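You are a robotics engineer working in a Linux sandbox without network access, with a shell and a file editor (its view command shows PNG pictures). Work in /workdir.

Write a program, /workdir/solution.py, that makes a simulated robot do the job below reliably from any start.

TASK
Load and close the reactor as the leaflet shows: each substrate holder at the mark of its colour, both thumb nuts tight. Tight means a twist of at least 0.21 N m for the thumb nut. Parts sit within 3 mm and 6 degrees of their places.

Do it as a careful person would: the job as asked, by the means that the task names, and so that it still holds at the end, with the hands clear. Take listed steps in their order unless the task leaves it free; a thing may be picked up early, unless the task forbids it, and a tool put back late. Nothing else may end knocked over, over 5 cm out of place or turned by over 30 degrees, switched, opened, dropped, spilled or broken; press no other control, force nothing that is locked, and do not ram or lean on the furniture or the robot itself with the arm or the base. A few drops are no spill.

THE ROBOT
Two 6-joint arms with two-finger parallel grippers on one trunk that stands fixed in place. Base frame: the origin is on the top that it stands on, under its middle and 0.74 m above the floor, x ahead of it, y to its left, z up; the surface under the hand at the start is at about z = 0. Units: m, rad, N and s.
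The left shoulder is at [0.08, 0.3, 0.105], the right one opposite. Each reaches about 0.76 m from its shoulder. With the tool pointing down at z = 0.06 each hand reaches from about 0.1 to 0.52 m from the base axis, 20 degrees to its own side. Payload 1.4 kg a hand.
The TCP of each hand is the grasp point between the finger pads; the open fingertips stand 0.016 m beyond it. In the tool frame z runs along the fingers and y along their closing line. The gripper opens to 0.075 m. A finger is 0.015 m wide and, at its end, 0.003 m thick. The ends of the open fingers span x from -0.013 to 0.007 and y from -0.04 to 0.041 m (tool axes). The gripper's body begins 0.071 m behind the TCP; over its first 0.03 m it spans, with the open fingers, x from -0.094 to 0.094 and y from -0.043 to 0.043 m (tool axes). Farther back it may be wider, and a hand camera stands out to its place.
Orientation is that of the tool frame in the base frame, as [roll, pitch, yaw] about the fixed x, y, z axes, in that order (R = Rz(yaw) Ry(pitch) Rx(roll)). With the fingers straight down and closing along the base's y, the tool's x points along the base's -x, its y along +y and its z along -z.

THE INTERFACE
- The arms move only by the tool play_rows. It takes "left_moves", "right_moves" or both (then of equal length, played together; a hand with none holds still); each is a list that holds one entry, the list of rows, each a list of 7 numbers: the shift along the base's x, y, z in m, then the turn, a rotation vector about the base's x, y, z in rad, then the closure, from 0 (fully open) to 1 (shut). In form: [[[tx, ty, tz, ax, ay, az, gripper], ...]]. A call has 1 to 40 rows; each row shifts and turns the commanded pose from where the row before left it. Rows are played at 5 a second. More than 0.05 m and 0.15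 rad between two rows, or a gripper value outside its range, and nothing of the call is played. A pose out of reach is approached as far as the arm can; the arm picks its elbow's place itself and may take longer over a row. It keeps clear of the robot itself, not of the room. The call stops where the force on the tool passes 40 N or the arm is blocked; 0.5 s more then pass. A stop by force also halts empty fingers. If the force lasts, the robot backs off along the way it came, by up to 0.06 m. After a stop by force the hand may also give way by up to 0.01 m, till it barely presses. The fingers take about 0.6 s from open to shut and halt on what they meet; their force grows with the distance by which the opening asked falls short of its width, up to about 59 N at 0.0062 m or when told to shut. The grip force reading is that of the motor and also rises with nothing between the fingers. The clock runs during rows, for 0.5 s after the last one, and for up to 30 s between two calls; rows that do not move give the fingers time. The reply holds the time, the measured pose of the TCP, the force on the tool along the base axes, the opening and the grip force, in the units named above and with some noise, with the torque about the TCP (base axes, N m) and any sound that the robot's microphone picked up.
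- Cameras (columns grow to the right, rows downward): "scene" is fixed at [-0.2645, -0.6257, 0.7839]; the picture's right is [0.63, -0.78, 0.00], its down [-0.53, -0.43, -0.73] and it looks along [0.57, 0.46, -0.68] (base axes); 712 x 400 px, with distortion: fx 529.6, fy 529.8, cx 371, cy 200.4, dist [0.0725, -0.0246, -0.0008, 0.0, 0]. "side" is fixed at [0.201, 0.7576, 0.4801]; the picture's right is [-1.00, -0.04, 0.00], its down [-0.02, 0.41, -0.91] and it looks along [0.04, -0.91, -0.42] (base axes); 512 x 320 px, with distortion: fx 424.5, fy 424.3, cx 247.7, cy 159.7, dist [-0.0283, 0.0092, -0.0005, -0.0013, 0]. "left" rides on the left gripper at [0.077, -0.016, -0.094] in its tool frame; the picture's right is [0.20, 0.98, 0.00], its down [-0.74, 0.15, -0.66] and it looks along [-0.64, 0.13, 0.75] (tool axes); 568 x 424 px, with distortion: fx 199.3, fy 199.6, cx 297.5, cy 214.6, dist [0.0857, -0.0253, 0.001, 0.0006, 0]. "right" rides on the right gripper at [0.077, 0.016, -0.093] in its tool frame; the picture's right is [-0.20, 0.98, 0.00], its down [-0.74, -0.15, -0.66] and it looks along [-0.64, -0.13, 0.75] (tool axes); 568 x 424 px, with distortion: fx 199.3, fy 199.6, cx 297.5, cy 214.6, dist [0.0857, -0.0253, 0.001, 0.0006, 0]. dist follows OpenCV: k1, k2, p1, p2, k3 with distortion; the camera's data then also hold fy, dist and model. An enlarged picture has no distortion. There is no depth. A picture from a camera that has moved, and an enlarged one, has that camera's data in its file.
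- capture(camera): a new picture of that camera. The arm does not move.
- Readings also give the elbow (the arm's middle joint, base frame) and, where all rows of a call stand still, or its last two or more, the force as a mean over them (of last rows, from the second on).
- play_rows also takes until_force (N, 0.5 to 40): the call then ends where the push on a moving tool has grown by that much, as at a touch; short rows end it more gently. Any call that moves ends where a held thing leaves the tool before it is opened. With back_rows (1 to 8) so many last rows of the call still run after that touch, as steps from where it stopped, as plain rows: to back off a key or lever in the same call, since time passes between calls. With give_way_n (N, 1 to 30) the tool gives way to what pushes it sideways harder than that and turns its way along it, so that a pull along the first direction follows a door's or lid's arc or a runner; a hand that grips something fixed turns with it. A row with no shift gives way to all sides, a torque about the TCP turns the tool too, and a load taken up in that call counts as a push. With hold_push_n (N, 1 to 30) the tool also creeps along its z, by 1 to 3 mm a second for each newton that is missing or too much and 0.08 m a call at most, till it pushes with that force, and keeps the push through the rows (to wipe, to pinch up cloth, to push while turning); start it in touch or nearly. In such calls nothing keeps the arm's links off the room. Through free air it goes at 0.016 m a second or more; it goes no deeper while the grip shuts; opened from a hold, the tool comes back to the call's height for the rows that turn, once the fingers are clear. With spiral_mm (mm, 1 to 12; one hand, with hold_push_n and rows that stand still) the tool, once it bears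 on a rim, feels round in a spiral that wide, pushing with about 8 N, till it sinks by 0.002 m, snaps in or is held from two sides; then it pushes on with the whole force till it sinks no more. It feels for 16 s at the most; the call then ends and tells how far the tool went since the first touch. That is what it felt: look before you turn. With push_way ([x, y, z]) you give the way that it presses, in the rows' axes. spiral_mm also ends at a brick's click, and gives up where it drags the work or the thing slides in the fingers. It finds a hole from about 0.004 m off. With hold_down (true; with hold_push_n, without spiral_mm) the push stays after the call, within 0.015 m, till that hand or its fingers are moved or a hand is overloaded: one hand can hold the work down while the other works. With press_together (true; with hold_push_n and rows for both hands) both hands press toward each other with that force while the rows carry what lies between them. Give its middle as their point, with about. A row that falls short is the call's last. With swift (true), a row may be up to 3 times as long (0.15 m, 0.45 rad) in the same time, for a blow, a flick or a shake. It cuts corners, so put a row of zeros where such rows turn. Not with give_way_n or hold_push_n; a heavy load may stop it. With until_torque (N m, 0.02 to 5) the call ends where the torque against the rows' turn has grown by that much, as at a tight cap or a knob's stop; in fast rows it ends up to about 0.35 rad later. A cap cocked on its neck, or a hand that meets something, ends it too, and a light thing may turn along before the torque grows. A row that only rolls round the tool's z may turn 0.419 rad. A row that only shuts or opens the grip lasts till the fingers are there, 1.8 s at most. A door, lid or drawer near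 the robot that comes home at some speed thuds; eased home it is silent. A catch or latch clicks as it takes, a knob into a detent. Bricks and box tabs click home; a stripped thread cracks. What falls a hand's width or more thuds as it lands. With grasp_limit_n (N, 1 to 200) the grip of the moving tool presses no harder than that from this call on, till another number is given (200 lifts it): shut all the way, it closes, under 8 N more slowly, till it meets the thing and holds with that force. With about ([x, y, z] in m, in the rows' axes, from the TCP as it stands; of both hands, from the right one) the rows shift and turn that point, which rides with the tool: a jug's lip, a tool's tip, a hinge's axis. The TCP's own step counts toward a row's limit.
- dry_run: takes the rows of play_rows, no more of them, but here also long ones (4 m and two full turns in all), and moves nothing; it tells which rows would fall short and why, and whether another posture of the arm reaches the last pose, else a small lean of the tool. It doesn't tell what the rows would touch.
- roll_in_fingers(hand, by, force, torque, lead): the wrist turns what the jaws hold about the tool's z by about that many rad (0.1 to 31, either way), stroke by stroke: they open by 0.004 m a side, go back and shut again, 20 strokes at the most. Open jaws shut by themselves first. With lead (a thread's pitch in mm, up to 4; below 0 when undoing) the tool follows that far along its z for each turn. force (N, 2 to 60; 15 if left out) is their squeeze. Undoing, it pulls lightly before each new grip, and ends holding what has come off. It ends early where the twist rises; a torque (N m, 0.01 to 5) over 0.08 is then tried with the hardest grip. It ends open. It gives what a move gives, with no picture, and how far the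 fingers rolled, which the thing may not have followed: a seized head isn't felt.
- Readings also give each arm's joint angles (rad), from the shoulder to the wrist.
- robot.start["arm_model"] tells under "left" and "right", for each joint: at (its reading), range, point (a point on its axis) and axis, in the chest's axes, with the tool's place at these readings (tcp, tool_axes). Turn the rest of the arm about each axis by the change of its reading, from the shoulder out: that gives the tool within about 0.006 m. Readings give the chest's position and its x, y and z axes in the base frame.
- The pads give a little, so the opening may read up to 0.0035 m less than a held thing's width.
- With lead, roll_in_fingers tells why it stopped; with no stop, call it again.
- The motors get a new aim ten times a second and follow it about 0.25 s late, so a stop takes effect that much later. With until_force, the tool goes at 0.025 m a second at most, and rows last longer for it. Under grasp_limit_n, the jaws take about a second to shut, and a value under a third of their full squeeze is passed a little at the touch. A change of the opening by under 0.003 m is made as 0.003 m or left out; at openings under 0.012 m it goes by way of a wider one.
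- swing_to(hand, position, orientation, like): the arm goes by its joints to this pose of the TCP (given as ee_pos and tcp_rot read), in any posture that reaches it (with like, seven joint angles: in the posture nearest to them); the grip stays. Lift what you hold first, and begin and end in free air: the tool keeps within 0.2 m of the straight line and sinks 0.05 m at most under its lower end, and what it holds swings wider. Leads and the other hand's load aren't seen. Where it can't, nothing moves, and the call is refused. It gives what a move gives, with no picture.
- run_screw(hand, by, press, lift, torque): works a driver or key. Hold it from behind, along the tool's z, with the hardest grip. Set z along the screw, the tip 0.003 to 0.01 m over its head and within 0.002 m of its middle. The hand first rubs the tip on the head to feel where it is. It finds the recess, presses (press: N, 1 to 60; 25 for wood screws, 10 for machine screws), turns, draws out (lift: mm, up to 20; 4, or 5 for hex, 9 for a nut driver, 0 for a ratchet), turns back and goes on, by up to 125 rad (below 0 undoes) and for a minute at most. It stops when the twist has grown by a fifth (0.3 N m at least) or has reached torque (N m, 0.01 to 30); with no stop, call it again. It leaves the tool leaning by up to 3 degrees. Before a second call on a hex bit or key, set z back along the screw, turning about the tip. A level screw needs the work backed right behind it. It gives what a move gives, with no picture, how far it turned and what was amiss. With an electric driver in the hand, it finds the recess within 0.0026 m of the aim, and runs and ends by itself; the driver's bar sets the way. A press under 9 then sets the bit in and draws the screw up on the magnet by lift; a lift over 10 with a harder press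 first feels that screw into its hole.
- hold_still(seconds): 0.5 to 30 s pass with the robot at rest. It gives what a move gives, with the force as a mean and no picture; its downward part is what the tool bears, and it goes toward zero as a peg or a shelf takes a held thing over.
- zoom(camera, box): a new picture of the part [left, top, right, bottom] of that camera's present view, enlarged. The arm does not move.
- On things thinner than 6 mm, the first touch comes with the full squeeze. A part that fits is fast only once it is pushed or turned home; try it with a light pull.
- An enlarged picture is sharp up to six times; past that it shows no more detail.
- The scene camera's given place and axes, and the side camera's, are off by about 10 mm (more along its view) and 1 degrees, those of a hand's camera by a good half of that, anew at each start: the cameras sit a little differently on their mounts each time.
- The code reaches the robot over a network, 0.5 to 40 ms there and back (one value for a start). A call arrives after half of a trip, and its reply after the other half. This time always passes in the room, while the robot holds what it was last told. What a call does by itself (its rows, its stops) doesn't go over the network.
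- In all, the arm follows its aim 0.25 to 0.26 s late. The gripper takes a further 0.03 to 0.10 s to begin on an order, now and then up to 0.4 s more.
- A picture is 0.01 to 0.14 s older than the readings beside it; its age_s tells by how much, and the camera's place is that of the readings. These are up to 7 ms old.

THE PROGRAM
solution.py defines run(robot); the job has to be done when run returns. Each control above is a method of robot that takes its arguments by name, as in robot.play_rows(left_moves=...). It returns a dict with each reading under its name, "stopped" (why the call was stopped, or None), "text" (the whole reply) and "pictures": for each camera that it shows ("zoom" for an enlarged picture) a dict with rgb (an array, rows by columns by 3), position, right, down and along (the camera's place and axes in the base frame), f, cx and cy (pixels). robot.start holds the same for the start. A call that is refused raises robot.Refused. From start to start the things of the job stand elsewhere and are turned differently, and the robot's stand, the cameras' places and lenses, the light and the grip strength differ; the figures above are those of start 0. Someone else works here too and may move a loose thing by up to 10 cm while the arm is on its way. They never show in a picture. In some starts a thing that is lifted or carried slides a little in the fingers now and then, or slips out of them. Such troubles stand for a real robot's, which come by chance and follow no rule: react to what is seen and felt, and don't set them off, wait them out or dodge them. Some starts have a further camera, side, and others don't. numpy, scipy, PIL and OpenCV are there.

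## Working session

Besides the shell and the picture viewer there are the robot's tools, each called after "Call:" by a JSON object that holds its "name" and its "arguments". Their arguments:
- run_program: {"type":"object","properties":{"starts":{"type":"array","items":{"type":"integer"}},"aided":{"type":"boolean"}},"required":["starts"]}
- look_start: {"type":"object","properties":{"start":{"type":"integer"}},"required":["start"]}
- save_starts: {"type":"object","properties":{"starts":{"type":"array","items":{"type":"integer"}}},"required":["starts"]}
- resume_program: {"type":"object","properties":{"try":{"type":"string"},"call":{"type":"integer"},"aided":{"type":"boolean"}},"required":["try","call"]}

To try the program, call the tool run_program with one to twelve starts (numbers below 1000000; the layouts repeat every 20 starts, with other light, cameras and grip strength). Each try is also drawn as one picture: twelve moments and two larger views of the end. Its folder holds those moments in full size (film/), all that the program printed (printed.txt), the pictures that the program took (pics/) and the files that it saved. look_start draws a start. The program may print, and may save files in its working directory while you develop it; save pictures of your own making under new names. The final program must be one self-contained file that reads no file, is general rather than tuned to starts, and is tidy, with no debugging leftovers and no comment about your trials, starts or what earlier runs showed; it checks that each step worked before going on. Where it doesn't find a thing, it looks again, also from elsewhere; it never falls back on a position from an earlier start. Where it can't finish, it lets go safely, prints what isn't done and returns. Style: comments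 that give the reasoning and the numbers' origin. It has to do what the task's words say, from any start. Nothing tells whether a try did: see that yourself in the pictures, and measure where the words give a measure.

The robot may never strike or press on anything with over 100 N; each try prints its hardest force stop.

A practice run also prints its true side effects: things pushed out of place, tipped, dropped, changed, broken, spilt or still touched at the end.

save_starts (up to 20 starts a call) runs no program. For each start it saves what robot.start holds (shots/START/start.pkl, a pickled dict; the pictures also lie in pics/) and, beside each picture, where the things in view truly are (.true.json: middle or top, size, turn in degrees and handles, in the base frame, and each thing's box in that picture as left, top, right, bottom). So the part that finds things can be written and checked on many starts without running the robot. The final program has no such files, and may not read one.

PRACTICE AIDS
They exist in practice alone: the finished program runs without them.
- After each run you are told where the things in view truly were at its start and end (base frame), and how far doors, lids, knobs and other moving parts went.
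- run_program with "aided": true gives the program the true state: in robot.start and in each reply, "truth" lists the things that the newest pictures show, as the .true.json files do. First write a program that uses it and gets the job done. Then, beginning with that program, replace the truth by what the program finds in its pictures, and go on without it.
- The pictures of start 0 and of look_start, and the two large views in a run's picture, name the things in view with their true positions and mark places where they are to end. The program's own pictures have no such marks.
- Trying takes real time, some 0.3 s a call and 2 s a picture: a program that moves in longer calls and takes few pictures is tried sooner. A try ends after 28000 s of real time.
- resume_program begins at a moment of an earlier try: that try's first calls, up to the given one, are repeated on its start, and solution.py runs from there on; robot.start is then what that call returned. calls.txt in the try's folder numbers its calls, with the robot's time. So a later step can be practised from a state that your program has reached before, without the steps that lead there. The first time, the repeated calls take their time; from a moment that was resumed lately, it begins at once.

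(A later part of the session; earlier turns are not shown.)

```bash
cd /workdir; wc -l src/*.py; cat build.sh
```

```text
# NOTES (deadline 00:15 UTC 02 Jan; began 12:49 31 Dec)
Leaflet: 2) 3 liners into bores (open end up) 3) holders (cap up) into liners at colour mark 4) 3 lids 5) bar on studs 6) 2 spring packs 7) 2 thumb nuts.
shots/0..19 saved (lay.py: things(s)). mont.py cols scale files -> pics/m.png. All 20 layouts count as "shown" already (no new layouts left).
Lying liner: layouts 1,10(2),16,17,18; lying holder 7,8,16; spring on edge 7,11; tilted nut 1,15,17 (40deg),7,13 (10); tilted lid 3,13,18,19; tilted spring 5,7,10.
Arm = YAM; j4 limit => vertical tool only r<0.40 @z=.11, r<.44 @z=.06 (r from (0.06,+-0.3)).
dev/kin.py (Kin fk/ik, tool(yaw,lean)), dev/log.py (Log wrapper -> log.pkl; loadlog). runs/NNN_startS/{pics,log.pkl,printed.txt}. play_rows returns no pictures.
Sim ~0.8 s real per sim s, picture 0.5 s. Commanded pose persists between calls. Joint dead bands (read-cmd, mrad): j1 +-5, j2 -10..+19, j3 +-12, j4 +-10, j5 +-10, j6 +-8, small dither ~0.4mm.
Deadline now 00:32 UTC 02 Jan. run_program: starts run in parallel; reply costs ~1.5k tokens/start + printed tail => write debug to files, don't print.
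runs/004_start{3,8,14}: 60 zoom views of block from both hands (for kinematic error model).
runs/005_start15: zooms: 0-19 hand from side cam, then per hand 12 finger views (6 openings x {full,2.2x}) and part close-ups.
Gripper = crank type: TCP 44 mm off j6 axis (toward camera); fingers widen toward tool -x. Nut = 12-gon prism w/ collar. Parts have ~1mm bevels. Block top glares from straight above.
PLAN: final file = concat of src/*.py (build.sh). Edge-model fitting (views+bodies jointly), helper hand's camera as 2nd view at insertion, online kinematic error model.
Error model (found): joint offsets sd 30 mrad (j4-6 up to 90), cam mount 5mm/7mrad, base 8mm/8mrad, little sag; rest <1.5mm. Single block view has ~4 mrad (about block) + 1mm depth noise. cx,cy are from pixel corner (-0.5).
Block (mm): plate 240x100x10; body 220x70.4, top z 56.2; bores x=0,+-56 r18.35; studs x=+-98 r4 top 116; marks x+-14, y -24..-35 (blue x=-56, orange, green +56 in starts seen).
src/10_geom,20_shape,30_fit written (View, Body, fit, support). dev/dv.py = dev helpers (draw, show, zooms, shape_ba).
   28 src/05_dbg.py
   88 src/10_geom.py
  121 src/20_shape.py
   77 src/25_models.py
  192 src/30_fit.py
  329 src/40_arm.py
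   99 src/45_room.py
   74 src/50_see.py
  143 src/55_recognise.py
  147 src/60_survey.py
  155 src/65_stock.py
  141 src/68_plan.py
  193 src/70_handle.py
   84 src/75_nuts.py
 1871 total
#!/bin/bash
# ./build.sh final | ./build.sh [extra files appended after src]
cd /workdir
if [ "$1" = final ]; then cat src/*.py | grep -v '#DBG$' > solution.py; else cat src/*.py "$@" > solution.py; fi
python -m py_compile solution.py && wc -l solution.py
```

```bash
cd /workdir; cat src/05_dbg.py src/10_geom.py src/20_shape.py src/25_models.py
```

```text
import pickle, time  #DBG
_dbg_file = [None]  #DBG
_clock = [0, 0]  #DBG
def dbg(*words):  #DBG
    import numpy  #DBG
    numpy.set_printoptions(precision=2, suppress=True, linewidth=220)  #DBG
    if _dbg_file[0] is None: return  #DBG
    print(f'[{_clock[0]} {_clock[1]:.0f}s]', *[f'{w:.4g}' if isinstance(w, float) else w for w in words], file=_dbg_file[0], flush=True)  #DBG
def keep(name, thing):  #DBG
    if _dbg_file[0] is not None:  #DBG
        with open('kept.pkl', 'ab') as f: pickle.dump((name, _clock[0], thing), f)  #DBG
class Log:  #DBG
    def __init__(s, robot):  #DBG
        s._r = robot; s.start = robot.start; s.Refused = robot.Refused; s._f = open('log.pkl', 'wb'); s._n = 0  #DBG
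        _dbg_file[0] = open('dbg.txt', 'w'); s.truth = robot.start.get('truth'); s._put('start', {}, robot.start)  #DBG
    def _put(s, name, kw, r):  #DBG
        d = dict(r); d['pictures'] = {c: {k: v for k, v in p.items() if k != 'rgb'} for c, p in r.get('pictures', {}).items()}  #DBG
        _clock[:] = s._n, r.get('time', _clock[1]); s.last = r  #DBG
        if r.get('truth'): s.truth = r['truth']  #DBG
        pickle.dump((s._n, name, kw, d, time.time()), s._f); s._f.flush(); s._n += 1  #DBG
        extra = [x for x in r['text'].split('\n') if x and not x.startswith(('left_', 'right_', 'time:', 'chest ')) and 'allow a turn' not in x]  #DBG
        if name not in ('zoom', 'capture') and (extra or r.get('stopped')): dbg('REPLY', name, r.get('stopped'), extra)  #DBG
    def __getattr__(s, name):  #DBG
        def f(**kw):  #DBG
            r = getattr(s._r, name)(**kw); s._put(name, kw, r); return r  #DBG
        return f  #DBG
def snapshot(w):  #DBG
    keep('state', dict(arms=[{k: getattr(a, k) for k in ('errors', 'mount', 'command', 'joints', 'closure', 'opening', 'grip', 'trim', 'drift', 'table')} | {'held': w.parts.index(a.held) if a.held else None} for a in w.arms], block=w.block.frame, colours=w.colours, heaps=w.heaps, boards=[(b.shape.corners.max(0), b.frame) for b in w.boards], parts=[(p.kind.name, p.frame, p.colour, p.place) for p in w.parts]))  #DBG
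import functools
import itertools
import math

import cv2
import numpy as np
from scipy.spatial import ConvexHull, cKDTree

MM = 0.001
DEG = math.pi / 180
EX, EY, UP = np.eye(3)
CHANCE = np.random.default_rng(0)  # views and detours are found by sampling


# ---------------------------------------------------------------------------------------------
# Rigid motions
# ---------------------------------------------------------------------------------------------

def rot(vector):
    """Rotation matrix of a rotation vector."""
    return cv2.Rodrigues(np.asarray(vector, float))[0]


def rotvec(matrix):
    """Rotation vector of a rotation matrix (OpenCV rounds very small turns to zero)."""
    sine = 0.5 * np.array([matrix[2, 1] - matrix[1, 2], matrix[0, 2] - matrix[2, 0],
                           matrix[1, 0] - matrix[0, 1]])
    if np.trace(matrix) > 2.9999:
        return sine
    return cv2.Rodrigues(np.ascontiguousarray(matrix))[0].ravel()


def norm(vector):
    return float(np.linalg.norm(vector))


def unit(vectors):
    return vectors / np.maximum(np.linalg.norm(vectors, axis=-1, keepdims=True), 1e-12)


def wrap(angle):
    return (angle + math.pi) % (2 * math.pi) - math.pi


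def heading(vector):
    return math.atan2(vector[1], vector[0])


def angle_between(a, b):
    return math.acos(np.clip(unit(a) @ unit(b), -1, 1))


def turn_onto(a, b):
    """The shortest rotation that takes direction a to direction b."""
    axis = np.cross(a, b)
    if norm(axis) < 1e-9:
        axis = np.cross(a, [0.6, 0.8, 0.01])
    return rot(unit(axis) * angle_between(a, b))


def pose(rotation=np.eye(3), at=(0, 0, 0)):
    frame = np.eye(4)
    frame[:3, :3], frame[:3, 3] = rotation, at
    return frame


def inverse(frame):
    return pose(frame[:3, :3].T, -frame[:3, 3] @ frame[:3, :3])


def apply(frame, points):
    return np.asarray(points) @ frame[:3, :3].T + frame[:3, 3]


def shifted(frame, shift):
    return pose(frame[:3, :3], frame[:3, 3] + shift)


def moved(frame, step):
    """The frame shifted by step[:3] and turned by step[3:] about its own origin (base axes)."""
    return pose(rot(step[3:]) @ frame[:3, :3], frame[:3, 3] + step[:3])


def step_between(a, b):
    """The step that moves frame a to frame b."""
    return np.concatenate([b[:3, 3] - a[:3, 3], rotvec(b[:3, :3] @ a[:3, :3].T)])


# ---------------------------------------------------------------------------------------------
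# Shapes: the edges that a camera can see, and convex solids for hiding and collision tests
# ---------------------------------------------------------------------------------------------

class Solid:
    """A convex solid, kept as the planes that bound it."""

    def __init__(self, corners):
        self.corners = np.asarray(corners, float)
        planes = np.unique(ConvexHull(self.corners).equations.round(6), axis=0)
        self.normals, self.offsets = planes[:, :3], planes[:, 3]
        self.middle = (self.corners.min(0) + self.corners.max(0)) / 2
        self.radius = np.linalg.norm(self.corners - self.middle, axis=1).max()

    def distance(self, points):
        """A lower bound of each point's distance; below zero inside."""
        return (points @ self.normals.T + self.offsets).max(1)

    def skin(self, spacing):
        """Points that cover the surface."""
        ticks = [np.linspace(low, high, math.ceil((high - low) / spacing) + 1)
                 for low, high in zip(self.corners.min(0), self.corners.max(0))]
        grid = np.stack(np.meshgrid(*ticks), -1).reshape(-1, 3)
        heights = grid @ self.normals.T + self.offsets
        onto = grid - heights.max(1, keepdims=True) * self.normals[heights.argmax(1)]
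        near = (np.abs(heights.max(1)) < spacing / 2) & (self.distance(onto) < 0.2 * MM)
        return np.vstack([onto[near], self.corners])

    def hides(self, eye, points, grow):
        """Which lines of sight pass through the solid, grown by that much?"""
        sight = points - eye
        off_line = np.linalg.norm(np.cross(unit(sight), self.middle - eye), axis=1)
        near = off_line < self.radius + 2 * abs(grow)
        if near.any():
            start = self.normals @ eye + self.offsets - grow
            rate = sight[near] @ self.normals.T + 1e-15
            cut = -start / rate
            enter = np.where(rate < 0, cut, 0).max(1)
            leave = np.where(rate > 0, cut, 1).min(1)
            near[near] = np.maximum(enter, 0) < np.minimum(leave, 1)
        return near


class Shape:
    """Points on edges, each with its direction, the normals of the two faces that meet there
    and the weight that it has where both faces show (on the outline it weighs 1).
    The builders take millimetres."""

    def __init__(self, spacing):
        self.spacing = spacing
        self.edges = np.zeros((0, 13))
        self.solids = []
        self.mouth = None

    def skin(self):
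        return np.vstack([solid.skin(np.clip(solid.radius / 8, 2.5 * MM, 5 * MM)) for solid in self.solids])

    def corners(self):
        return np.vstack([solid.corners for solid in self.solids])

    def edge(self, a, b, normal_1, normal_2, crease):
        count = max(1, round(norm(b - a) / self.spacing))
        points = a + np.outer((np.arange(count) + 0.5) / count, b - a)
        rest = np.concatenate([unit(b - a), normal_1, normal_2, [crease]])
        self.edges = np.vstack([self.edges, np.hstack([points * MM, np.tile(rest, (count, 1))])])

    def loft(self, rings, creases, upright_crease):
        """Edges of the surface through level rings. They run up the outside and down a hole;
        level faces adjoin the first and the last one."""
        rings = np.asarray(rings, float)
        onward = np.roll(rings, -1, axis=1)
        faces = unit(np.cross(onward[:-1] - rings[:-1], rings[1:] - rings[:-1]))
        level = np.tile(UP * np.sign(rings[-1, 0, 2] - rings[0, 0, 2]), (1, rings.shape[1], 1))
        faces = np.concatenate([-level, faces, level])
        for i, j in np.ndindex(rings.shape[:2]):
            if creases[i] is not None:
                self.edge(rings[i, j], onward[i, j], faces[i, j], faces[i + 1, j], creases[i])
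            if i and upright_crease is not None:
                self.edge(rings[i - 1, j], rings[i, j], faces[i, j - 1], faces[i, j], upright_crease)

    @staticmethod
    def ring(radius, z, x, sides):
        angles = (np.arange(sides) + 0.5) * 2 * math.pi / sides
        return np.c_[x + radius * np.cos(angles), radius * np.sin(angles), np.full(sides, z)]

    def drum(self, radius, low, high, x=0.0, bevel=0.0, sides=48, crease=1.0):
        if bevel:
            profile = [(radius - bevel, low), (radius, low + bevel),
                       (radius, high - bevel), (radius - bevel, high)]
            creases = [0, 0.3, 0.3, 0]
        else:
            profile, creases = [(radius, low), (radius, high)], [crease, crease]
        self.loft([self.ring(r, z, x, sides) for r, z in profile], creases, 0)
        corners = [self.ring(r, z, x, min(sides, 16)) for r, z in profile]
        self.solids.append(Solid(np.vstack(corners) * MM))
        return self

    def box(self, half_x, half_y, low, high, crease=1.0):
        rings = [[(i * half_x, j * half_y, z) for i, j in ((1, 1), (-1, 1), (-1, -1), (1, -1))]
                 for z in (low, high)]
        self.loft(rings, [crease, crease], crease / 3)
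        self.solids.append(Solid(np.vstack(rings) * MM))
        return self

    def outline(self, corners, normal):
        """A closed figure on a flat face."""
        corners = np.asarray(corners, float)
        for a, b in zip(corners, np.roll(corners, -1, axis=0)):
            self.edge(a, b, normal, normal, 1.0)
        return self

    def hole(self, radius, z, facing=1, x=0.0):
        return self.outline(self.ring(radius, z, x, 48 if radius > 8 else 24), UP * facing)

    def well(self, radius, floor, mouth):
        self.mouth = np.array([radius, floor, mouth]) * MM
        return self.hole(radius, floor).hole(radius, mouth)


# All sizes were measured with the hand cameras. The block's frame lies on the table under its
# middle, with x through the bores and the colour marks on its -y side.
BLOCK_TOP = 56.2 * MM
STUD_TOP = 116 * MM
BORES = (-56 * MM, 0.0, 56 * MM)
STUDS = (-98 * MM, 98 * MM)
MARK_Y = -29.5 * MM
BOARD_TOP = 8 * MM
RISER_TOP = 20 * MM  # two strips of wood hold the bar off its board
COLOURS = ('blue', 'orange', 'green')


def block_shape():
    top = BLOCK_TOP / MM
    shape = Shape(3).box(120, 50, 0, 10.2, crease=0.3).box(110.1, 35.2, 10.2, top)
    for x in np.array(BORES) / MM:
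        shape.hole(18.35, top, x=x)
        shape.outline([(x - 14, -35.2, top), (x + 14, -35.2, top), (x + 14, -24, top),
                       (x - 14, -24, top)], UP)
    for x in np.array(STUDS) / MM:
        shape.drum(4, top - 0.8, STUD_TOP / MM, x, bevel=0.8, sides=24)
    return shape


BLOCK = block_shape()
FLIP = pose(rot(EX * math.pi))


class Kind:
    """A kind of part. Its frame lies in its middle, with z pointing up once it is in the reactor.
    In mm: its width between the fingers; how far these reach down it; and the height of its
    underside as it begins to enter, and when it is home. It can be held at so many turns about z,
    and goes in with either of so many ends up."""

    def __init__(self, name, shape, width, bite, entry, seat, turns=36, ends=1):
        self.name, self.shape, self.turns = name, shape, np.arange(turns) * 2 * math.pi / turns
        self.ends = [np.eye(4), FLIP][:ends]
        self.width, self.bite, self.entry, self.seat = np.array([width, bite, entry, seat]) * MM
        self.half = shape.corners[:, 2].max()


LINER = Kind('liner', Shape(2.5).drum(18.12, -26, 26, bevel=1.2).well(14.08, -22, 24.8), 36, 12, 56.2, 20)
HOLDER = Kind('holder', Shape(2).drum(12.82, -30, -22.8, bevel=0.8).drum(11.8, 14.1, 30, bevel=0.8), 24, 9, 72, 24)
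LID = Kind('lid', Shape(2.5).drum(22.12, -12.5, 12.5, bevel=0.9).hole(19, -12.5, facing=-1), 44, 14, 72, 65)
BAR = Kind('clamp bar', Shape(3).box(113.8, 16.9, -3.3, 3.3).hole(5.1, 3.5, x=-98).hole(5.1, 3.5, x=98),
           34, 5.5, 116, 90, turns=2)
SPRING = Kind('spring pack', Shape(1.5).drum(11.08, -6, 6, crease=0.3).hole(5.6, 6).hole(5.6, -6, facing=-1),
              22, 9, 116, 97, ends=2)
NUT = Kind('thumb nut', Shape(1.5).drum(16.15, -4, 8.5, sides=12).drum(9, -8.5, -4).hole(4.35, 8.5)
           .hole(4.35, -8.5, facing=-1), 31, 11, 116, 114.4, turns=12)
# The leaflet's steps: each kind of part, and its places along the block.
LEAFLET = ((LINER, BORES), (HOLDER, BORES), (LID, BORES), (BAR, (0.0,)), (SPRING, STUDS), (NUT, STUDS))

FULL_OPENING = 75 * MM
FINGERTIP = 16 * MM
# Sections of a finger from its root to its tip, in mm and tool axes:
# z, least x, most x, and how far its inner and outer faces lie beyond half the opening.
FINGER = ((-46, -60.6, 7, 3.1, 22.2), (-11, -28.9, 7, 0.8, 7.65), (16, -5, 7, 0, 2.85))


@functools.lru_cache(maxsize=64)
def hand_shape(opening):
    """The fingers' outline, and solids for the fingers, their wings and the rail."""
    shape, half = Shape(1.5), opening / MM / 2
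    boxes = [((-90, 8), (-55, 55), (-90, -52))]
    for side in (1, -1):
        rings = []
        for z, back, front, inner, outer in FINGER:
            low, high = sorted((side * (half + inner), side * (half + outer)))
            rings.append([(front, high, z), (back, high, z), (back, low, z), (front, low, z)])
        shape.loft(rings, [None, 0, 0], 0)
        shape.solids += [Solid(np.vstack(pair) * MM) for pair in zip(rings, rings[1:])]
        boxes.append(((-94, 8), (side * (half + 3), side * (half + 27)), (-72, -45)))
    shape.solids += [Solid(np.array(list(itertools.product(*box))) * MM) for box in boxes]
    return shape
```

```bash
cd /workdir; cat src/30_fit.py src/40_arm.py
```

```text
# ---------------------------------------------------------------------------------------------
# Fitting shapes to the edges in pictures
# ---------------------------------------------------------------------------------------------

class Body:
    """A shape at a pose in the base frame."""

    def __init__(self, shape, frame):
        self.shape, self.frame = shape, frame

    @property
    def at(self):
        return self.frame[:3, 3]

    @property
    def axis(self):
        return self.frame[:3, 2]

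    @property
    def corners(self):
        return apply(self.frame, self.shape.corners)

    def hides(self, eye, points, grow):
        back = inverse(self.frame)
        eye, points = apply(back, eye), apply(back, points)
        hidden = np.zeros(len(points), bool)
        for solid in self.shape.solids:
            hidden |= solid.hides(eye, points, grow)
        return hidden

    def edges_in(self, view, others=()):
        """Points, directions (both in the body's axes) and weights of the edges in view."""
        edges = self.shape.edges
        sight = unit(apply(inverse(self.frame), view.at) - edges[:, :3])
        first, second = (sight * edges[:, 6:9]).sum(1), (sight * edges[:, 9:12]).sum(1)
        # A crease next to a face that is seen edge-on can't be told from the outline.
        weights = np.where(first * second < 0, 1.0, edges[:, 12] * (np.minimum(first, second) > 0.1))
        if self.shape.mouth is not None:  # the floor of a well shows only through its mouth
            radius, floor, mouth = self.shape.mouth
            passing = edges[:, :2] + sight[:, :2] * (mouth - floor) / np.maximum(sight[:, 2:], 1e-3)
            weights[np.isclose(edges[:, 2], floor) & (np.linalg.norm(passing, axis=1) > radius - MM)] = 0
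        edges, weights = edges[weights > 0], weights[weights > 0]
        points = apply(self.frame, edges[:, :3])
        shown = view.contains(points)
        for body in [self] * (len(self.shape.solids) > 1) + [other for other in others if other is not self]:
            grow = -0.15 * MM if body is self else 0.7 * MM
            shown[shown] = ~body.hides(view.at, points[shown], grow)
        return edges[shown, :3], edges[shown, 3:6], weights[shown]


class Part(Body):
    def __init__(self, kind, frame, colour=None):
        super().__init__(kind.shape, frame)
        self.kind, self.colour = kind, colour
        self.place = None  # along the block, once it has been put in

    @property
    def name(self):
        return f'{self.colour} {self.kind.name}' if self.colour else self.kind.name


class View:
    """A picture without distortion; frame holds its right, down and along axes and its place."""

    def __init__(self, picture, frame):
        self.rgb = picture['rgb']
        self.focal = picture['f']
        self.centre = np.array([picture['cx'], picture['cy']]) - 0.5  # given from the pixels' corner
        self.size = np.array(self.rgb.shape[1::-1])
        self.frame = frame
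        # A lens blurs light, not grey levels: only in light does an edge keep its place.
        self.light = cv2.GaussianBlur(self.rgb.astype(np.float32) ** 2, (0, 0), 0.8)

    @property
    def at(self):
        return self.frame[:3, 3]

    def project(self, points):
        local = (points - self.at) @ self.frame[:3, :3]
        return self.focal * local[..., :2] / np.maximum(local[..., 2:], MM) + self.centre

    def rays(self, pixels):
        flat = (np.asarray(pixels) - self.centre) / self.focal
        return unit(flat @ self.frame[:3, :2].T + self.frame[:3, 2])

    def on_level(self, pixels, height):
        rays = self.rays(pixels)
        return self.at + rays * (height - self.at[2]) / np.minimum(rays[..., 2:], -1e-3)

    def contains(self, points, border=4):
        pixels = self.project(points)
        return ((pixels > border) & (pixels < self.size - 1 - border)).all(-1)

    def pixels_per_metre(self, point):
        return self.focal / max((point - self.at) @ self.frame[:3, 2], 0.03)

    def sample(self, pixels, image=None):
        return cv2.remap(self.light if image is None else image, pixels.astype(np.float32), None,
                         cv2.INTER_LINEAR, borderMode=cv2.BORDER_REPLICATE)

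    def edge_normals(self, points, directions):
        """Pixels of edge points, the edges' normals in the picture, and by how many pixels each
        edge moves across itself per metre that its point moves."""
        pixels = self.project(points)
        along = unit(self.project(points + 1e-4 * directions) - pixels)
        normals = along[:, ::-1] * [1, -1]
        depth = (points - self.at) @ self.frame[:3, 2]
        rate = np.c_[self.focal * normals, -((pixels - self.centre) * normals).sum(1)]
        return pixels, normals, rate @ self.frame[:3, :3].T / depth[:, None]

    def nearest_edges(self, pixels, normals, reach):
        """Offset of the likeliest edge along each normal, and how distinct it is (0 to 1)."""
        steps = np.arange(-math.ceil(reach) - 2, math.ceil(reach) + 3)
        line = pixels[:, None] + steps[:, None] * normals[:, None]
        aside = 1.5 * (normals[:, ::-1] * [1, -1])[:, None]
        left, middle, right = (self.sample(line + k * aside) for k in (-1, 0, 1))
        profile = (left + middle + right) / 3
        across = np.linalg.norm(profile[:, 2:] - profile[:, :-2], axis=2) / 2
        lengthwise = np.linalg.norm(right - left, axis=2)[:, 2:-2] / 3
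        before, here, after = across[:, :-2], across[:, 1:-1], across[:, 2:]
        # Grain gives slopes of about 1 grey level a pixel; an edge that runs askew counts less.
        slope = (here - 1.5 * lengthwise) / (2 * np.sqrt(profile[:, 2:-2].mean(2) + 25))
        slope = np.maximum(slope - 0.7, 0) * ((here >= before) & (here > after))
        distinct = slope / (slope + 3)
        best = (distinct * np.exp(-0.7 * (steps[2:-2] / reach) ** 2)).argmax(1)
        pick = np.arange(len(pixels)), best
        bend = np.minimum(before[pick] - 2 * here[pick] + after[pick], -1e-6)
        fine = np.clip(0.5 * (before[pick] - after[pick]) / bend, -0.5, 0.5)
        return steps[2:-2][best] + fine, distinct[pick]


def leeway(shift, turn, axes=np.eye(3)):
    """Inverse covariance of a pose from its spreads (one number, or one for each of the axes)."""
    both = np.kron(np.eye(2), axes)
    return both @ np.diag(np.concatenate([np.ones(3) * shift, np.ones(3) * turn]) ** -2.0) @ both.T


def fit(views, bodies, free, reaches, others=()):
    """Move the views and bodies in free ({thing: leeway}) until the bodies' edges lie on those
    in the pictures. Edges are sought within each of the reaches (m) in turn.
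    Returns the covariance of each pose that was moved."""
    slot = {thing: slice(6 * i, 6 * i + 6) for i, thing in enumerate(free)}
    expected = {thing: thing.frame for thing in free}
    scene = list(bodies) + list(others)
    for reach in reaches:
        matches = []
        for view, body in itertools.product(views, bodies):
            points, directions, weights = body.edges_in(view, scene)
            if len(points) < 6:
                continue
            pixels, normals, _ = view.edge_normals(apply(body.frame, points),
                                                   directions @ body.frame[:3, :3].T)
            width = np.clip(reach * view.pixels_per_metre(body.at), 1.5, 60)
            offsets, distinct = view.nearest_edges(pixels, normals, width)
            matches.append((view, body, points, directions, pixels + offsets[:, None] * normals,
                            weights * distinct, width))
        for tighten in (1.0, 0.5, 0.3):
            matrix, vector = np.zeros((6 * len(free),) * 2), np.zeros(6 * len(free))
            for thing, weight in free.items():
                matrix[slot[thing], slot[thing]] = weight
                vector[slot[thing]] = weight @ step_between(thing.frame, expected[thing])
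            for view, body, points, directions, found, weights, width in matches:
                points = apply(body.frame, points)
                pixels, normals, rate = view.edge_normals(points, directions @ body.frame[:3, :3].T)
                misses = ((found - pixels) * normals).sum(1)
                rows = np.zeros((len(points), len(vector)))
                for thing, sign in ((body, 1), (view, -1)):
                    if thing in slot:
                        rows[:, slot[thing]] = sign * np.c_[rate, np.cross(points - thing.at, rate)]
                # Neighbouring points share their errors, so each counts as good to 1.5 pixels only.
                trust = weights / (1 + (misses / (tighten * width)) ** 2) ** 2 / max(1.5, width / 3) ** 2
                matrix += rows.T @ (rows * trust[:, None])
                vector += rows.T @ (misses * trust)
            step = np.linalg.solve(matrix, vector)
            for thing in free:
                thing.frame = moved(thing.frame, step[slot[thing]])
    covariance = np.linalg.inv(matrix)
    return {thing: covariance[slot[thing], slot[thing]] for thing in free}


def support(view, body, others=(), within=0.6 * MM):
    """The share of the body's visible edges that the picture bears out, and their length (mm)."""
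    points, directions, weights = body.edges_in(view, others)
    if len(points) < 6:
        return 0.0, 0
    pixels, normals, _ = view.edge_normals(apply(body.frame, points), directions @ body.frame[:3, :3].T)
    width = max(1.2, within * view.pixels_per_metre(body.at))
    offsets, distinct = view.nearest_edges(pixels, normals, width)
    borne_out = np.minimum(2.5 * distinct, 1) * (np.abs(offsets) < width)
    return float(borne_out @ weights / weights.sum()), weights.sum() * body.shape.spacing


# ---------------------------------------------------------------------------------------------
# The arms
# ---------------------------------------------------------------------------------------------

class Trouble(Exception):
    """A step did not work; the caller looks again and tries anew."""


class Halted(Trouble):
    """The robot ended a move before its last row."""


def turns_about(axis, point, angles):
    """Frames (one for each angle) that turn about base axis 0, 1 or 2 through a point."""
    i, j = (axis + 1) % 3, (axis + 2) % 3
    frames = np.tile(np.eye(4), np.shape(angles) + (1, 1))
    frames[..., i, i] = frames[..., j, j] = np.cos(angles)
    frames[..., j, i] = np.sin(angles)
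    frames[..., i, j] = -frames[..., j, i]
    frames[..., :3, 3] = point - frames[..., :3, :3] @ point
    return frames


def spread(frames, points):
    """The points (n x 3) as carried by each of the frames."""
    return np.asarray(points) @ np.swapaxes(frames[..., :3, :3], -1, -2) + frames[..., None, :3, 3]


def squared_up(axes):
    """The rotation matrix nearest to three rounded axes."""
    u, _, v = np.linalg.svd(np.array(axes, float).T)
    return u @ v


class Linkage:
    """Kinematics of an arm as its motors read it. All methods also take stacks of poses."""

    JOINTS = [0, 1, 3, 4, 5, 6]  # the third of the seven readings is a dummy
    # In this posture the joints' axes lie along the base's z, y, y, y, x and z.
    SQUARE = np.array([0, 0, 1, 1, 1, 0]) * math.pi / 2
    AXES = (2, 1, 1, 1, 0, 2)

    def __init__(self, start, name):
        model = start['arm_model'][name]
        at, points, axes, self.range = (np.array(model[key], float)[self.JOINTS]
                                        for key in ('at', 'point', 'axis', 'range'))
        frame = pose(squared_up(start['chest axes']), start['chest position'])
        self.points, self.signs = np.zeros((6, 3)), np.zeros(6)
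        for i in range(6):
            self.points[i] = apply(frame, points[i])
            self.signs[i] = np.sign((frame[:3, :3] @ axes[i])[self.AXES[i]])
            turn = rot(unit(axes[i]) * (self.SQUARE[i] - at[i]))
            frame = frame @ pose(turn, points[i] - turn @ points[i])
        self.square_tool = frame @ pose(squared_up(model['tool_axes']), model['tcp'])
        self.wrist = np.append(self.points[5, :2], self.points[4, 2])  # where the last two axes meet
        self.bones = np.diff(self.flat(np.vstack([self.points[:4], self.wrist])))

    @staticmethod
    def flat(points):
        """Points in the arm's plane as z + ix, which a turn about y multiplies by exp(i angle)."""
        return points[..., 2] + 1j * points[..., 0]

    def links(self, joints):
        angles = (joints - self.SQUARE) * self.signs
        turns = (turns_about(self.AXES[i], self.points[i], angles[..., i]) for i in range(6))
        return list(itertools.accumulate(turns, np.matmul))

    def forward(self, joints):
        return self.links(joints)[-1] @ self.square_tool

    def backward(self, tools):
        """Joint angles with the elbow up; not a number where the arm is too short."""
        motion = tools @ inverse(self.square_tool)
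        wrist = spread(motion, [self.wrist])[..., 0, :] - self.points[0]
        swing = np.arctan2(wrist[..., 1], wrist[..., 0])
        motion = turns_about(2, self.points[0], -swing) @ motion
        pitch = np.arctan2(motion[..., 0, 2], motion[..., 2, 2])
        tilt = -np.arcsin(np.clip(motion[..., 1, 2], -1, 1))
        roll = np.arctan2(motion[..., 1, 0], motion[..., 1, 1])
        _, upper, lower, cuff = self.bones
        aim = self.flat(spread(motion, [self.wrist])[..., 0, :] - self.points[1]) - cuff * np.exp(1j * pitch)
        cosine = (abs(aim) ** 2 - abs(upper) ** 2 - abs(lower) ** 2) / abs(2 * upper * lower)
        bend = np.arccos(np.clip(cosine, -1, 1)) - np.angle(lower / upper)
        lift = np.angle(aim / (upper + lower * np.exp(1j * bend)))
        angles = np.stack([swing, lift, bend, pitch - lift - bend, tilt, roll], -1)
        return np.where(np.abs(cosine)[..., None] < 1, angles * self.signs + self.SQUARE, np.nan)

    def rates(self, joints, point):
        """Shift of a point on the hand, and the hand's turn, per radian of each joint (6 x 6)."""
        columns = []
        for i, link in enumerate(self.links(joints)):
            axis = link[:3, self.AXES[i]] * self.signs[i]
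            columns.append(np.append(np.cross(axis, point - apply(link, self.points[i])), axis))
        return np.array(columns).T

    def spare(self, joints):
        """How far (rad) the arm is from the nearest end of a joint's range, or from losing a degree
        of freedom: at the ends of the third and fifth joints, and with the wrist over its foot."""
        spare = np.minimum(joints - self.range[:, 0], self.range[:, 1] - joints)
        spare[..., [2, 4]] -= 0.25
        pitches = np.cumsum(((joints - self.SQUARE) * self.signs)[..., :4] * [0, 1, 1, 1], -1)
        wrist = np.exp(1j * pitches) @ self.bones
        return np.nan_to_num(np.minimum(spare.min(-1), np.angle(wrist) - 0.2), nan=-1.0)


class Arm:
    """One arm with its hand and camera. Poses given to it and by it are true ones: its readings
    are corrected by 18 errors (a zero for each joint, a step of the base, a step of the tool)."""

    ERROR_SPREAD = np.repeat([0.025, 0.05, 8 * MM, 0.006, 1 * MM, 0.005], 3)
    # A sliding joint trails its command by DRAG (rad), on top of a trim for the arm's sag that is
    # learnt as it moves. At rest it sticks harder, and so it starts with a jump of about 0.006 rad.
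    DRAG = np.array([4.5, 14, 7, 9.5, 10.5, 6.5]) * 0.001
    STIFFNESS = np.array([80, 80, 80, 10, 10, 10])  # N m per rad

    def __init__(self, robot, name):
        self.robot, self.name = robot, name
        self.linkage = Linkage(robot.start, name)
        self.errors, self.trim = np.zeros(18), np.zeros(6)
        self.drift = np.eye(4)  # what the errors leave unexplained at the place where the hand works
        self.closure = 0.0
        self.held, self.grip = None, None  # a part in the fingers, and its pose in the tool's frame
        self.take_readings(robot.start)
        self.command = self.joints
        picture = robot.start['pictures'][name]
        camera = pose(squared_up([picture[key] for key in ('right', 'down', 'along')]), picture['position'])
        self.table = table_chroma(picture['rgb'])
        self.mount = self.nominal_mount = inverse(self.linkage.forward(self.joints)) @ camera

    def take_readings(self, reply):
        self.joints = np.array(reply[self.name + '_joint angles'])[Linkage.JOINTS]
        self.opening = reply[self.name + '_width']
        self.force = np.array(reply[self.name + '_contact_force'])
        self.torque = np.array(reply[self.name + '_moment'])

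    def corrections(self):
        return self.drift @ moved(np.eye(4), self.errors[6:12]), moved(np.eye(4), self.errors[12:])

    def tool_at(self, joints):
        base, tip = self.corrections()
        return base @ self.linkage.forward(joints + self.errors[:6]) @ tip

    def joints_for(self, tools):
        base, tip = self.corrections()
        return self.linkage.backward(inverse(base) @ tools @ inverse(tip)) - self.errors[:6]

    def error_rates(self, joints):
        """The camera's step per unit of each error (6 x 18)."""
        tool = self.tool_at(joints)
        axes, camera = tool[:3, :3], (tool @ self.mount)[:3, 3]
        rates = np.zeros((6, 18))
        rates[:, :6] = self.linkage.rates(joints + self.errors[:6], camera - self.errors[6:9])
        rates[:, 6:12], rates[:, 12:] = np.eye(6), np.kron(np.eye(2), axes)
        rates[:3, 9:12] = np.cross(np.eye(3), camera).T
        rates[:3, 15:] = np.cross(axes.T, camera - tool[:3, 3]).T
        return rates

    @property
    def tool(self):
        return self.tool_at(self.joints)

    def hand(self):
        return Body(hand_shape(max(self.opening, 0.0)), self.tool)

    def balls(self, joints):
        """Centres and radii of balls that enclose the arm: five for its foot and upper arm,
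        five for the forearm and wrist, five for the hand and its camera."""
        links, points = self.linkage.links(joints + self.errors[:6]), self.linkage.points
        centres = [spread(links[0], points[:1]), spread(links[1], np.linspace(points[1], points[2], 4)),
                   spread(links[2], np.linspace(points[2], points[3], 5)[1:]),
                   spread(links[3], [points[4] + 0.015 * EX]),
                   spread(links[5] @ self.linkage.square_tool,
                          [(-0.044, 0, -0.165), (-0.044, 0, -0.115), (-0.044, 0, -0.062),
                           (-0.008, 0, -0.012), self.mount[:3, 3] + [0.006, 0, -0.007]])]
        radii = [0.06, 0.055, 0.04, 0.04, 0.06, 0.045, 0.045, 0.045, 0.05, 0.05, 0.045, 0.045, 0.075, 0.04, 0.025]
        return np.concatenate(centres, axis=-2) + self.errors[6:9], np.array(radii)

    def rows_needed(self, path, shift, turn):
        """For each leg of a path of the joints, the rows it takes at so many metres or radians a row."""
        tools = self.linkage.forward(path)
        steps = np.array([step_between(a, b) for a, b in zip(tools, tools[1:])]).reshape(-1, 2, 3)
        return (np.linalg.norm(steps, axis=2) / [shift, turn]).max(1) + 1e-9

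    def play(self, commands, in_touch=False, **options):
        """Command the joint angles in turn, one a row."""
        commands = np.clip(commands, *(self.linkage.range + [0.004, -0.004]).T)
        if (self.linkage.spare(commands) <= 0).any():
            raise Trouble(f'the {self.name} arm cannot reach there')
        corners = np.vstack([self.command, commands])
        commands = np.vstack([np.linspace(a, b, math.ceil(rows) + 1)[1:]
                              for a, b, rows in zip(corners, commands, self.rows_needed(corners, 0.047, 0.143))])
        dragged = [self.joints]
        for command in commands - self.trim:
            dragged.append(np.clip(dragged[-1], command - self.DRAG, command + self.DRAG))
        for first in range(0, len(commands), 40):
            batch = commands[first:first + 40]
            tools = self.linkage.forward(np.vstack([self.command, batch]))
            rows = [step_between(a, b).tolist() + [self.closure] for a, b in zip(tools, tools[1:])]
            reply = self.robot.play_rows(**{self.name + '_moves': [rows]}, **options)
            self.take_readings(reply)
            self.command = batch[-1]
            if reply['stopped'] or 'out of reach' in reply['text']:
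                self.command = self.joints
                raise Halted(f"the {self.name} arm stopped: {reply['stopped'] or 'out of reach'}")
        if not in_touch:
            slid = np.ptp(dragged, axis=0) > 0.003
            self.trim = np.clip(self.trim + 0.7 * slid * (dragged[-1] - self.joints), -0.04, 0.04)
        return reply

    def follow(self, waypoints, pace=0.035):
        """Go through the joint angles at up to pace metres a row, easing in and out."""
        corners = [self.command] + list(waypoints)
        path = np.vstack([np.linspace(a, b, 20) for a, b in zip(corners, corners[1:])])
        rows = np.maximum(self.rows_needed(path, pace, 0.135), np.abs(np.diff(path, axis=0)).max(1) / 0.135)
        done = np.append(0, np.cumsum(rows))
        self.drift = np.eye(4)
        shares = np.cumsum([0.4] + [1] * max(0, math.ceil(done[-1] - 1.2)) + [0.6, 0.2, 0])
        self.play(np.array([np.interp(shares / shares[-1] * done[-1], done, joint) for joint in path.T]).T)
        for _ in range(3):  # a wrist joint may still be under way
            if (np.abs(self.command - self.joints)[3:] > self.DRAG[3:] + 0.015).any():
                dbg('  waiting', (self.command - self.joints) * 1e3)  #DBG
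                self.play([self.command] * 2)
                self.trim[3:] = np.clip(self.trim[3:], -0.01, 0.01)

    def within_reach(self, tool):
        """Joint angles for the pose, leant outward about the TCP as far as the wrist needs."""
        across = unit(np.cross(tool[:3, 3] - self.linkage.points[0], UP))
        joints = self.joints_for(np.array([moved(tool, np.append([0, 0, 0], across * lean * DEG))
                                           for lean in range(50)]))
        reached = self.linkage.spare(joints) > 0.025
        if not reached.any():
            raise Trouble(f'the {self.name} arm cannot reach there')
        return joints[reached.argmax()]

    def steer(self, path, in_touch=False, push=0.0, **options):
        """Take the joints along the path, leading each by its drag. At the end the lead is taken
        off, since a joint on the verge of sliding is shaken loose by the next one that moves.
        To push down (N), each joint is led further by as much as that force bends it."""
        path = np.vstack([self.joints, path])
        moving = np.ptp(path, axis=0) > 0.0025
        leads = moving * self.DRAG * np.sign(np.diff(path, axis=0))
        bent = path - np.array([push * self.linkage.rates(joints, self.linkage.forward(joints)[:3, 3])[2]
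                                for joints in path]) / self.STIFFNESS
        ready = np.linspace(self.command - self.trim, bent[0] + 0.8 * leads[0], 3)[1:]
        commands = np.vstack([ready, bent[1:] + leads, bent[-1] + leads[-1], bent[-1] + 0.2 * leads[-1]])
        self.play(commands + self.trim, in_touch or push > 0, **options)
        dbg('  steer', len(path), 'left', (path[-1] - self.joints) * 1e3, step_between(self.tool, self.tool_at(path[-1]))[:3] * 1e3, 'trim', (self.trim * 1e3).round(), 'F', self.force, self.torque)  #DBG

    def glide(self, tool, pace=6 * MM, **how):
        """Go straight to the pose at up to pace metres a row."""
        start = self.tool
        step = step_between(start, tool)
        count = math.ceil(max(norm(step[:3]) / pace, norm(step[3:]) / 0.05, 2))
        self.steer([self.within_reach(moved(start, share * step))
                    for share in np.arange(1, count + 1) / count], **how)

    def settle(self, tool, tolerance, patience=4):
        """Go to the pose, and correct until the readings put the TCP that close."""
        for _ in range(patience):
            self.glide(tool)
            if norm(tool[:3, 3] - self.tool[:3, 3]) < tolerance:
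                break

    def shift(self, point, step, **how):
        """Move so that a point that rides on the tool makes the step."""
        self.glide(moved(pose(at=point), step) @ pose(at=-point) @ self.tool, **how)

    def wiggle(self, point, step, push):
        """Make the step while twisting to and fro about the vertical through the point.
        Friction then works against the twist, and hardly against the push."""
        start = pose(at=-point) @ self.tool
        self.steer([self.within_reach(moved(pose(rot(UP * 0.15 * math.sin(4 * math.pi * share)), point),
                                            share * step) @ start)
                    for share in np.linspace(0, 1, 17)[1:]], push=push)

    def rates(self, point):
        return self.linkage.rates(self.joints + self.errors[:6], point)

    def nudge(self, point, step, turning):
        """Shift the point level (and turn it about the vertical) by less than the joints' jumps.
        Only the light wrist joints move, and each backs off first, so that it is already sliding
        when it gets to its goal. That repeats to 0.5 mm."""
        rates, change = self.rates(point), np.zeros(6)
        wanted, wrist = ([0, 1, 5], [3, 4, 5]) if turning else ([0, 1], [3, 4])
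        change[wrist] = np.linalg.solve(rates[np.ix_(wanted, wrist)], step[wanted])
        goal = self.joints + change
        back = goal + (np.abs(change) > 0.0012) * np.where(rates[2] > 0.02, 0.018, -0.018)  # never downward
        self.steer(np.vstack([(self.joints + back) / 2, np.linspace(back, goal, 4)]))

    def dip_way(self, point):
        """The point's step for each metre that the shoulder alone lowers it."""
        rate = self.rates(point)[:, 1]
        return rate / -rate[2]

    def dip(self, point, depth):
        """Lower the point by the shoulder alone. That lies about as high as the work, so the way is
        nearly straight down, and friction holds all other joints where they are."""
        goal = self.joints - np.eye(6)[1] * depth / self.rates(point)[2, 1]
        self.steer(np.linspace(self.joints, goal, 4)[1:], in_touch=True)

    def set_fingers(self, opening, squeeze=200):
        self.closure = float(np.clip(1 - opening / FULL_OPENING, 0, 1))
        reply = self.play([self.command] * 3, grasp_limit_n=squeeze)
        dbg('  fingers', opening, self.opening, reply[self.name + '_finger_force'])  #DBG

    def look(self, points=None, margin=0.0):
        """A view from the hand's camera, enlarged to the points and margin metres around them."""
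        whole = self.robot.start['pictures'][self.name]
        size = np.array(whole['rgb'].shape[1::-1])
        low, high = np.zeros(2), size
        if points is not None:
            local = apply(inverse(self.tool @ self.mount), points)
            local[:, 2] = np.maximum(local[:, 2], 0.03)
            flat = np.clip(local[:, :2] / local[:, 2:], -1.5, 1.5)
            square = (flat ** 2).sum(1, keepdims=True)
            bulge = 1 + whole['dist'][0] * square + whole['dist'][1] * square ** 2
            pixels = whole['f'] * flat * bulge + [whole['cx'], whole['cy']]
            around = whole['f'] * margin * np.sqrt(1 + square) / local[:, 2:]
            low, high = np.maximum((pixels - around).min(0), 0), np.minimum((pixels + around).max(0), size)
            half = np.maximum(high - low, size / 6) / 2  # past six times there is no more detail
            middle = np.clip((low + high) / 2, half, size - half)
            low, high = middle - half, middle + half
        box = [int(round(edge)) for edge in (*low, *high)]
        view = View(self.robot.zoom(camera=self.name, box=box)['pictures']['zoom'], self.tool @ self.mount)
        view.hand, view.table = self.hand(), self.table
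        keep('view', (self.name, view.frame, view.hand.frame, self.opening, self.table))  #DBG
        return view
```

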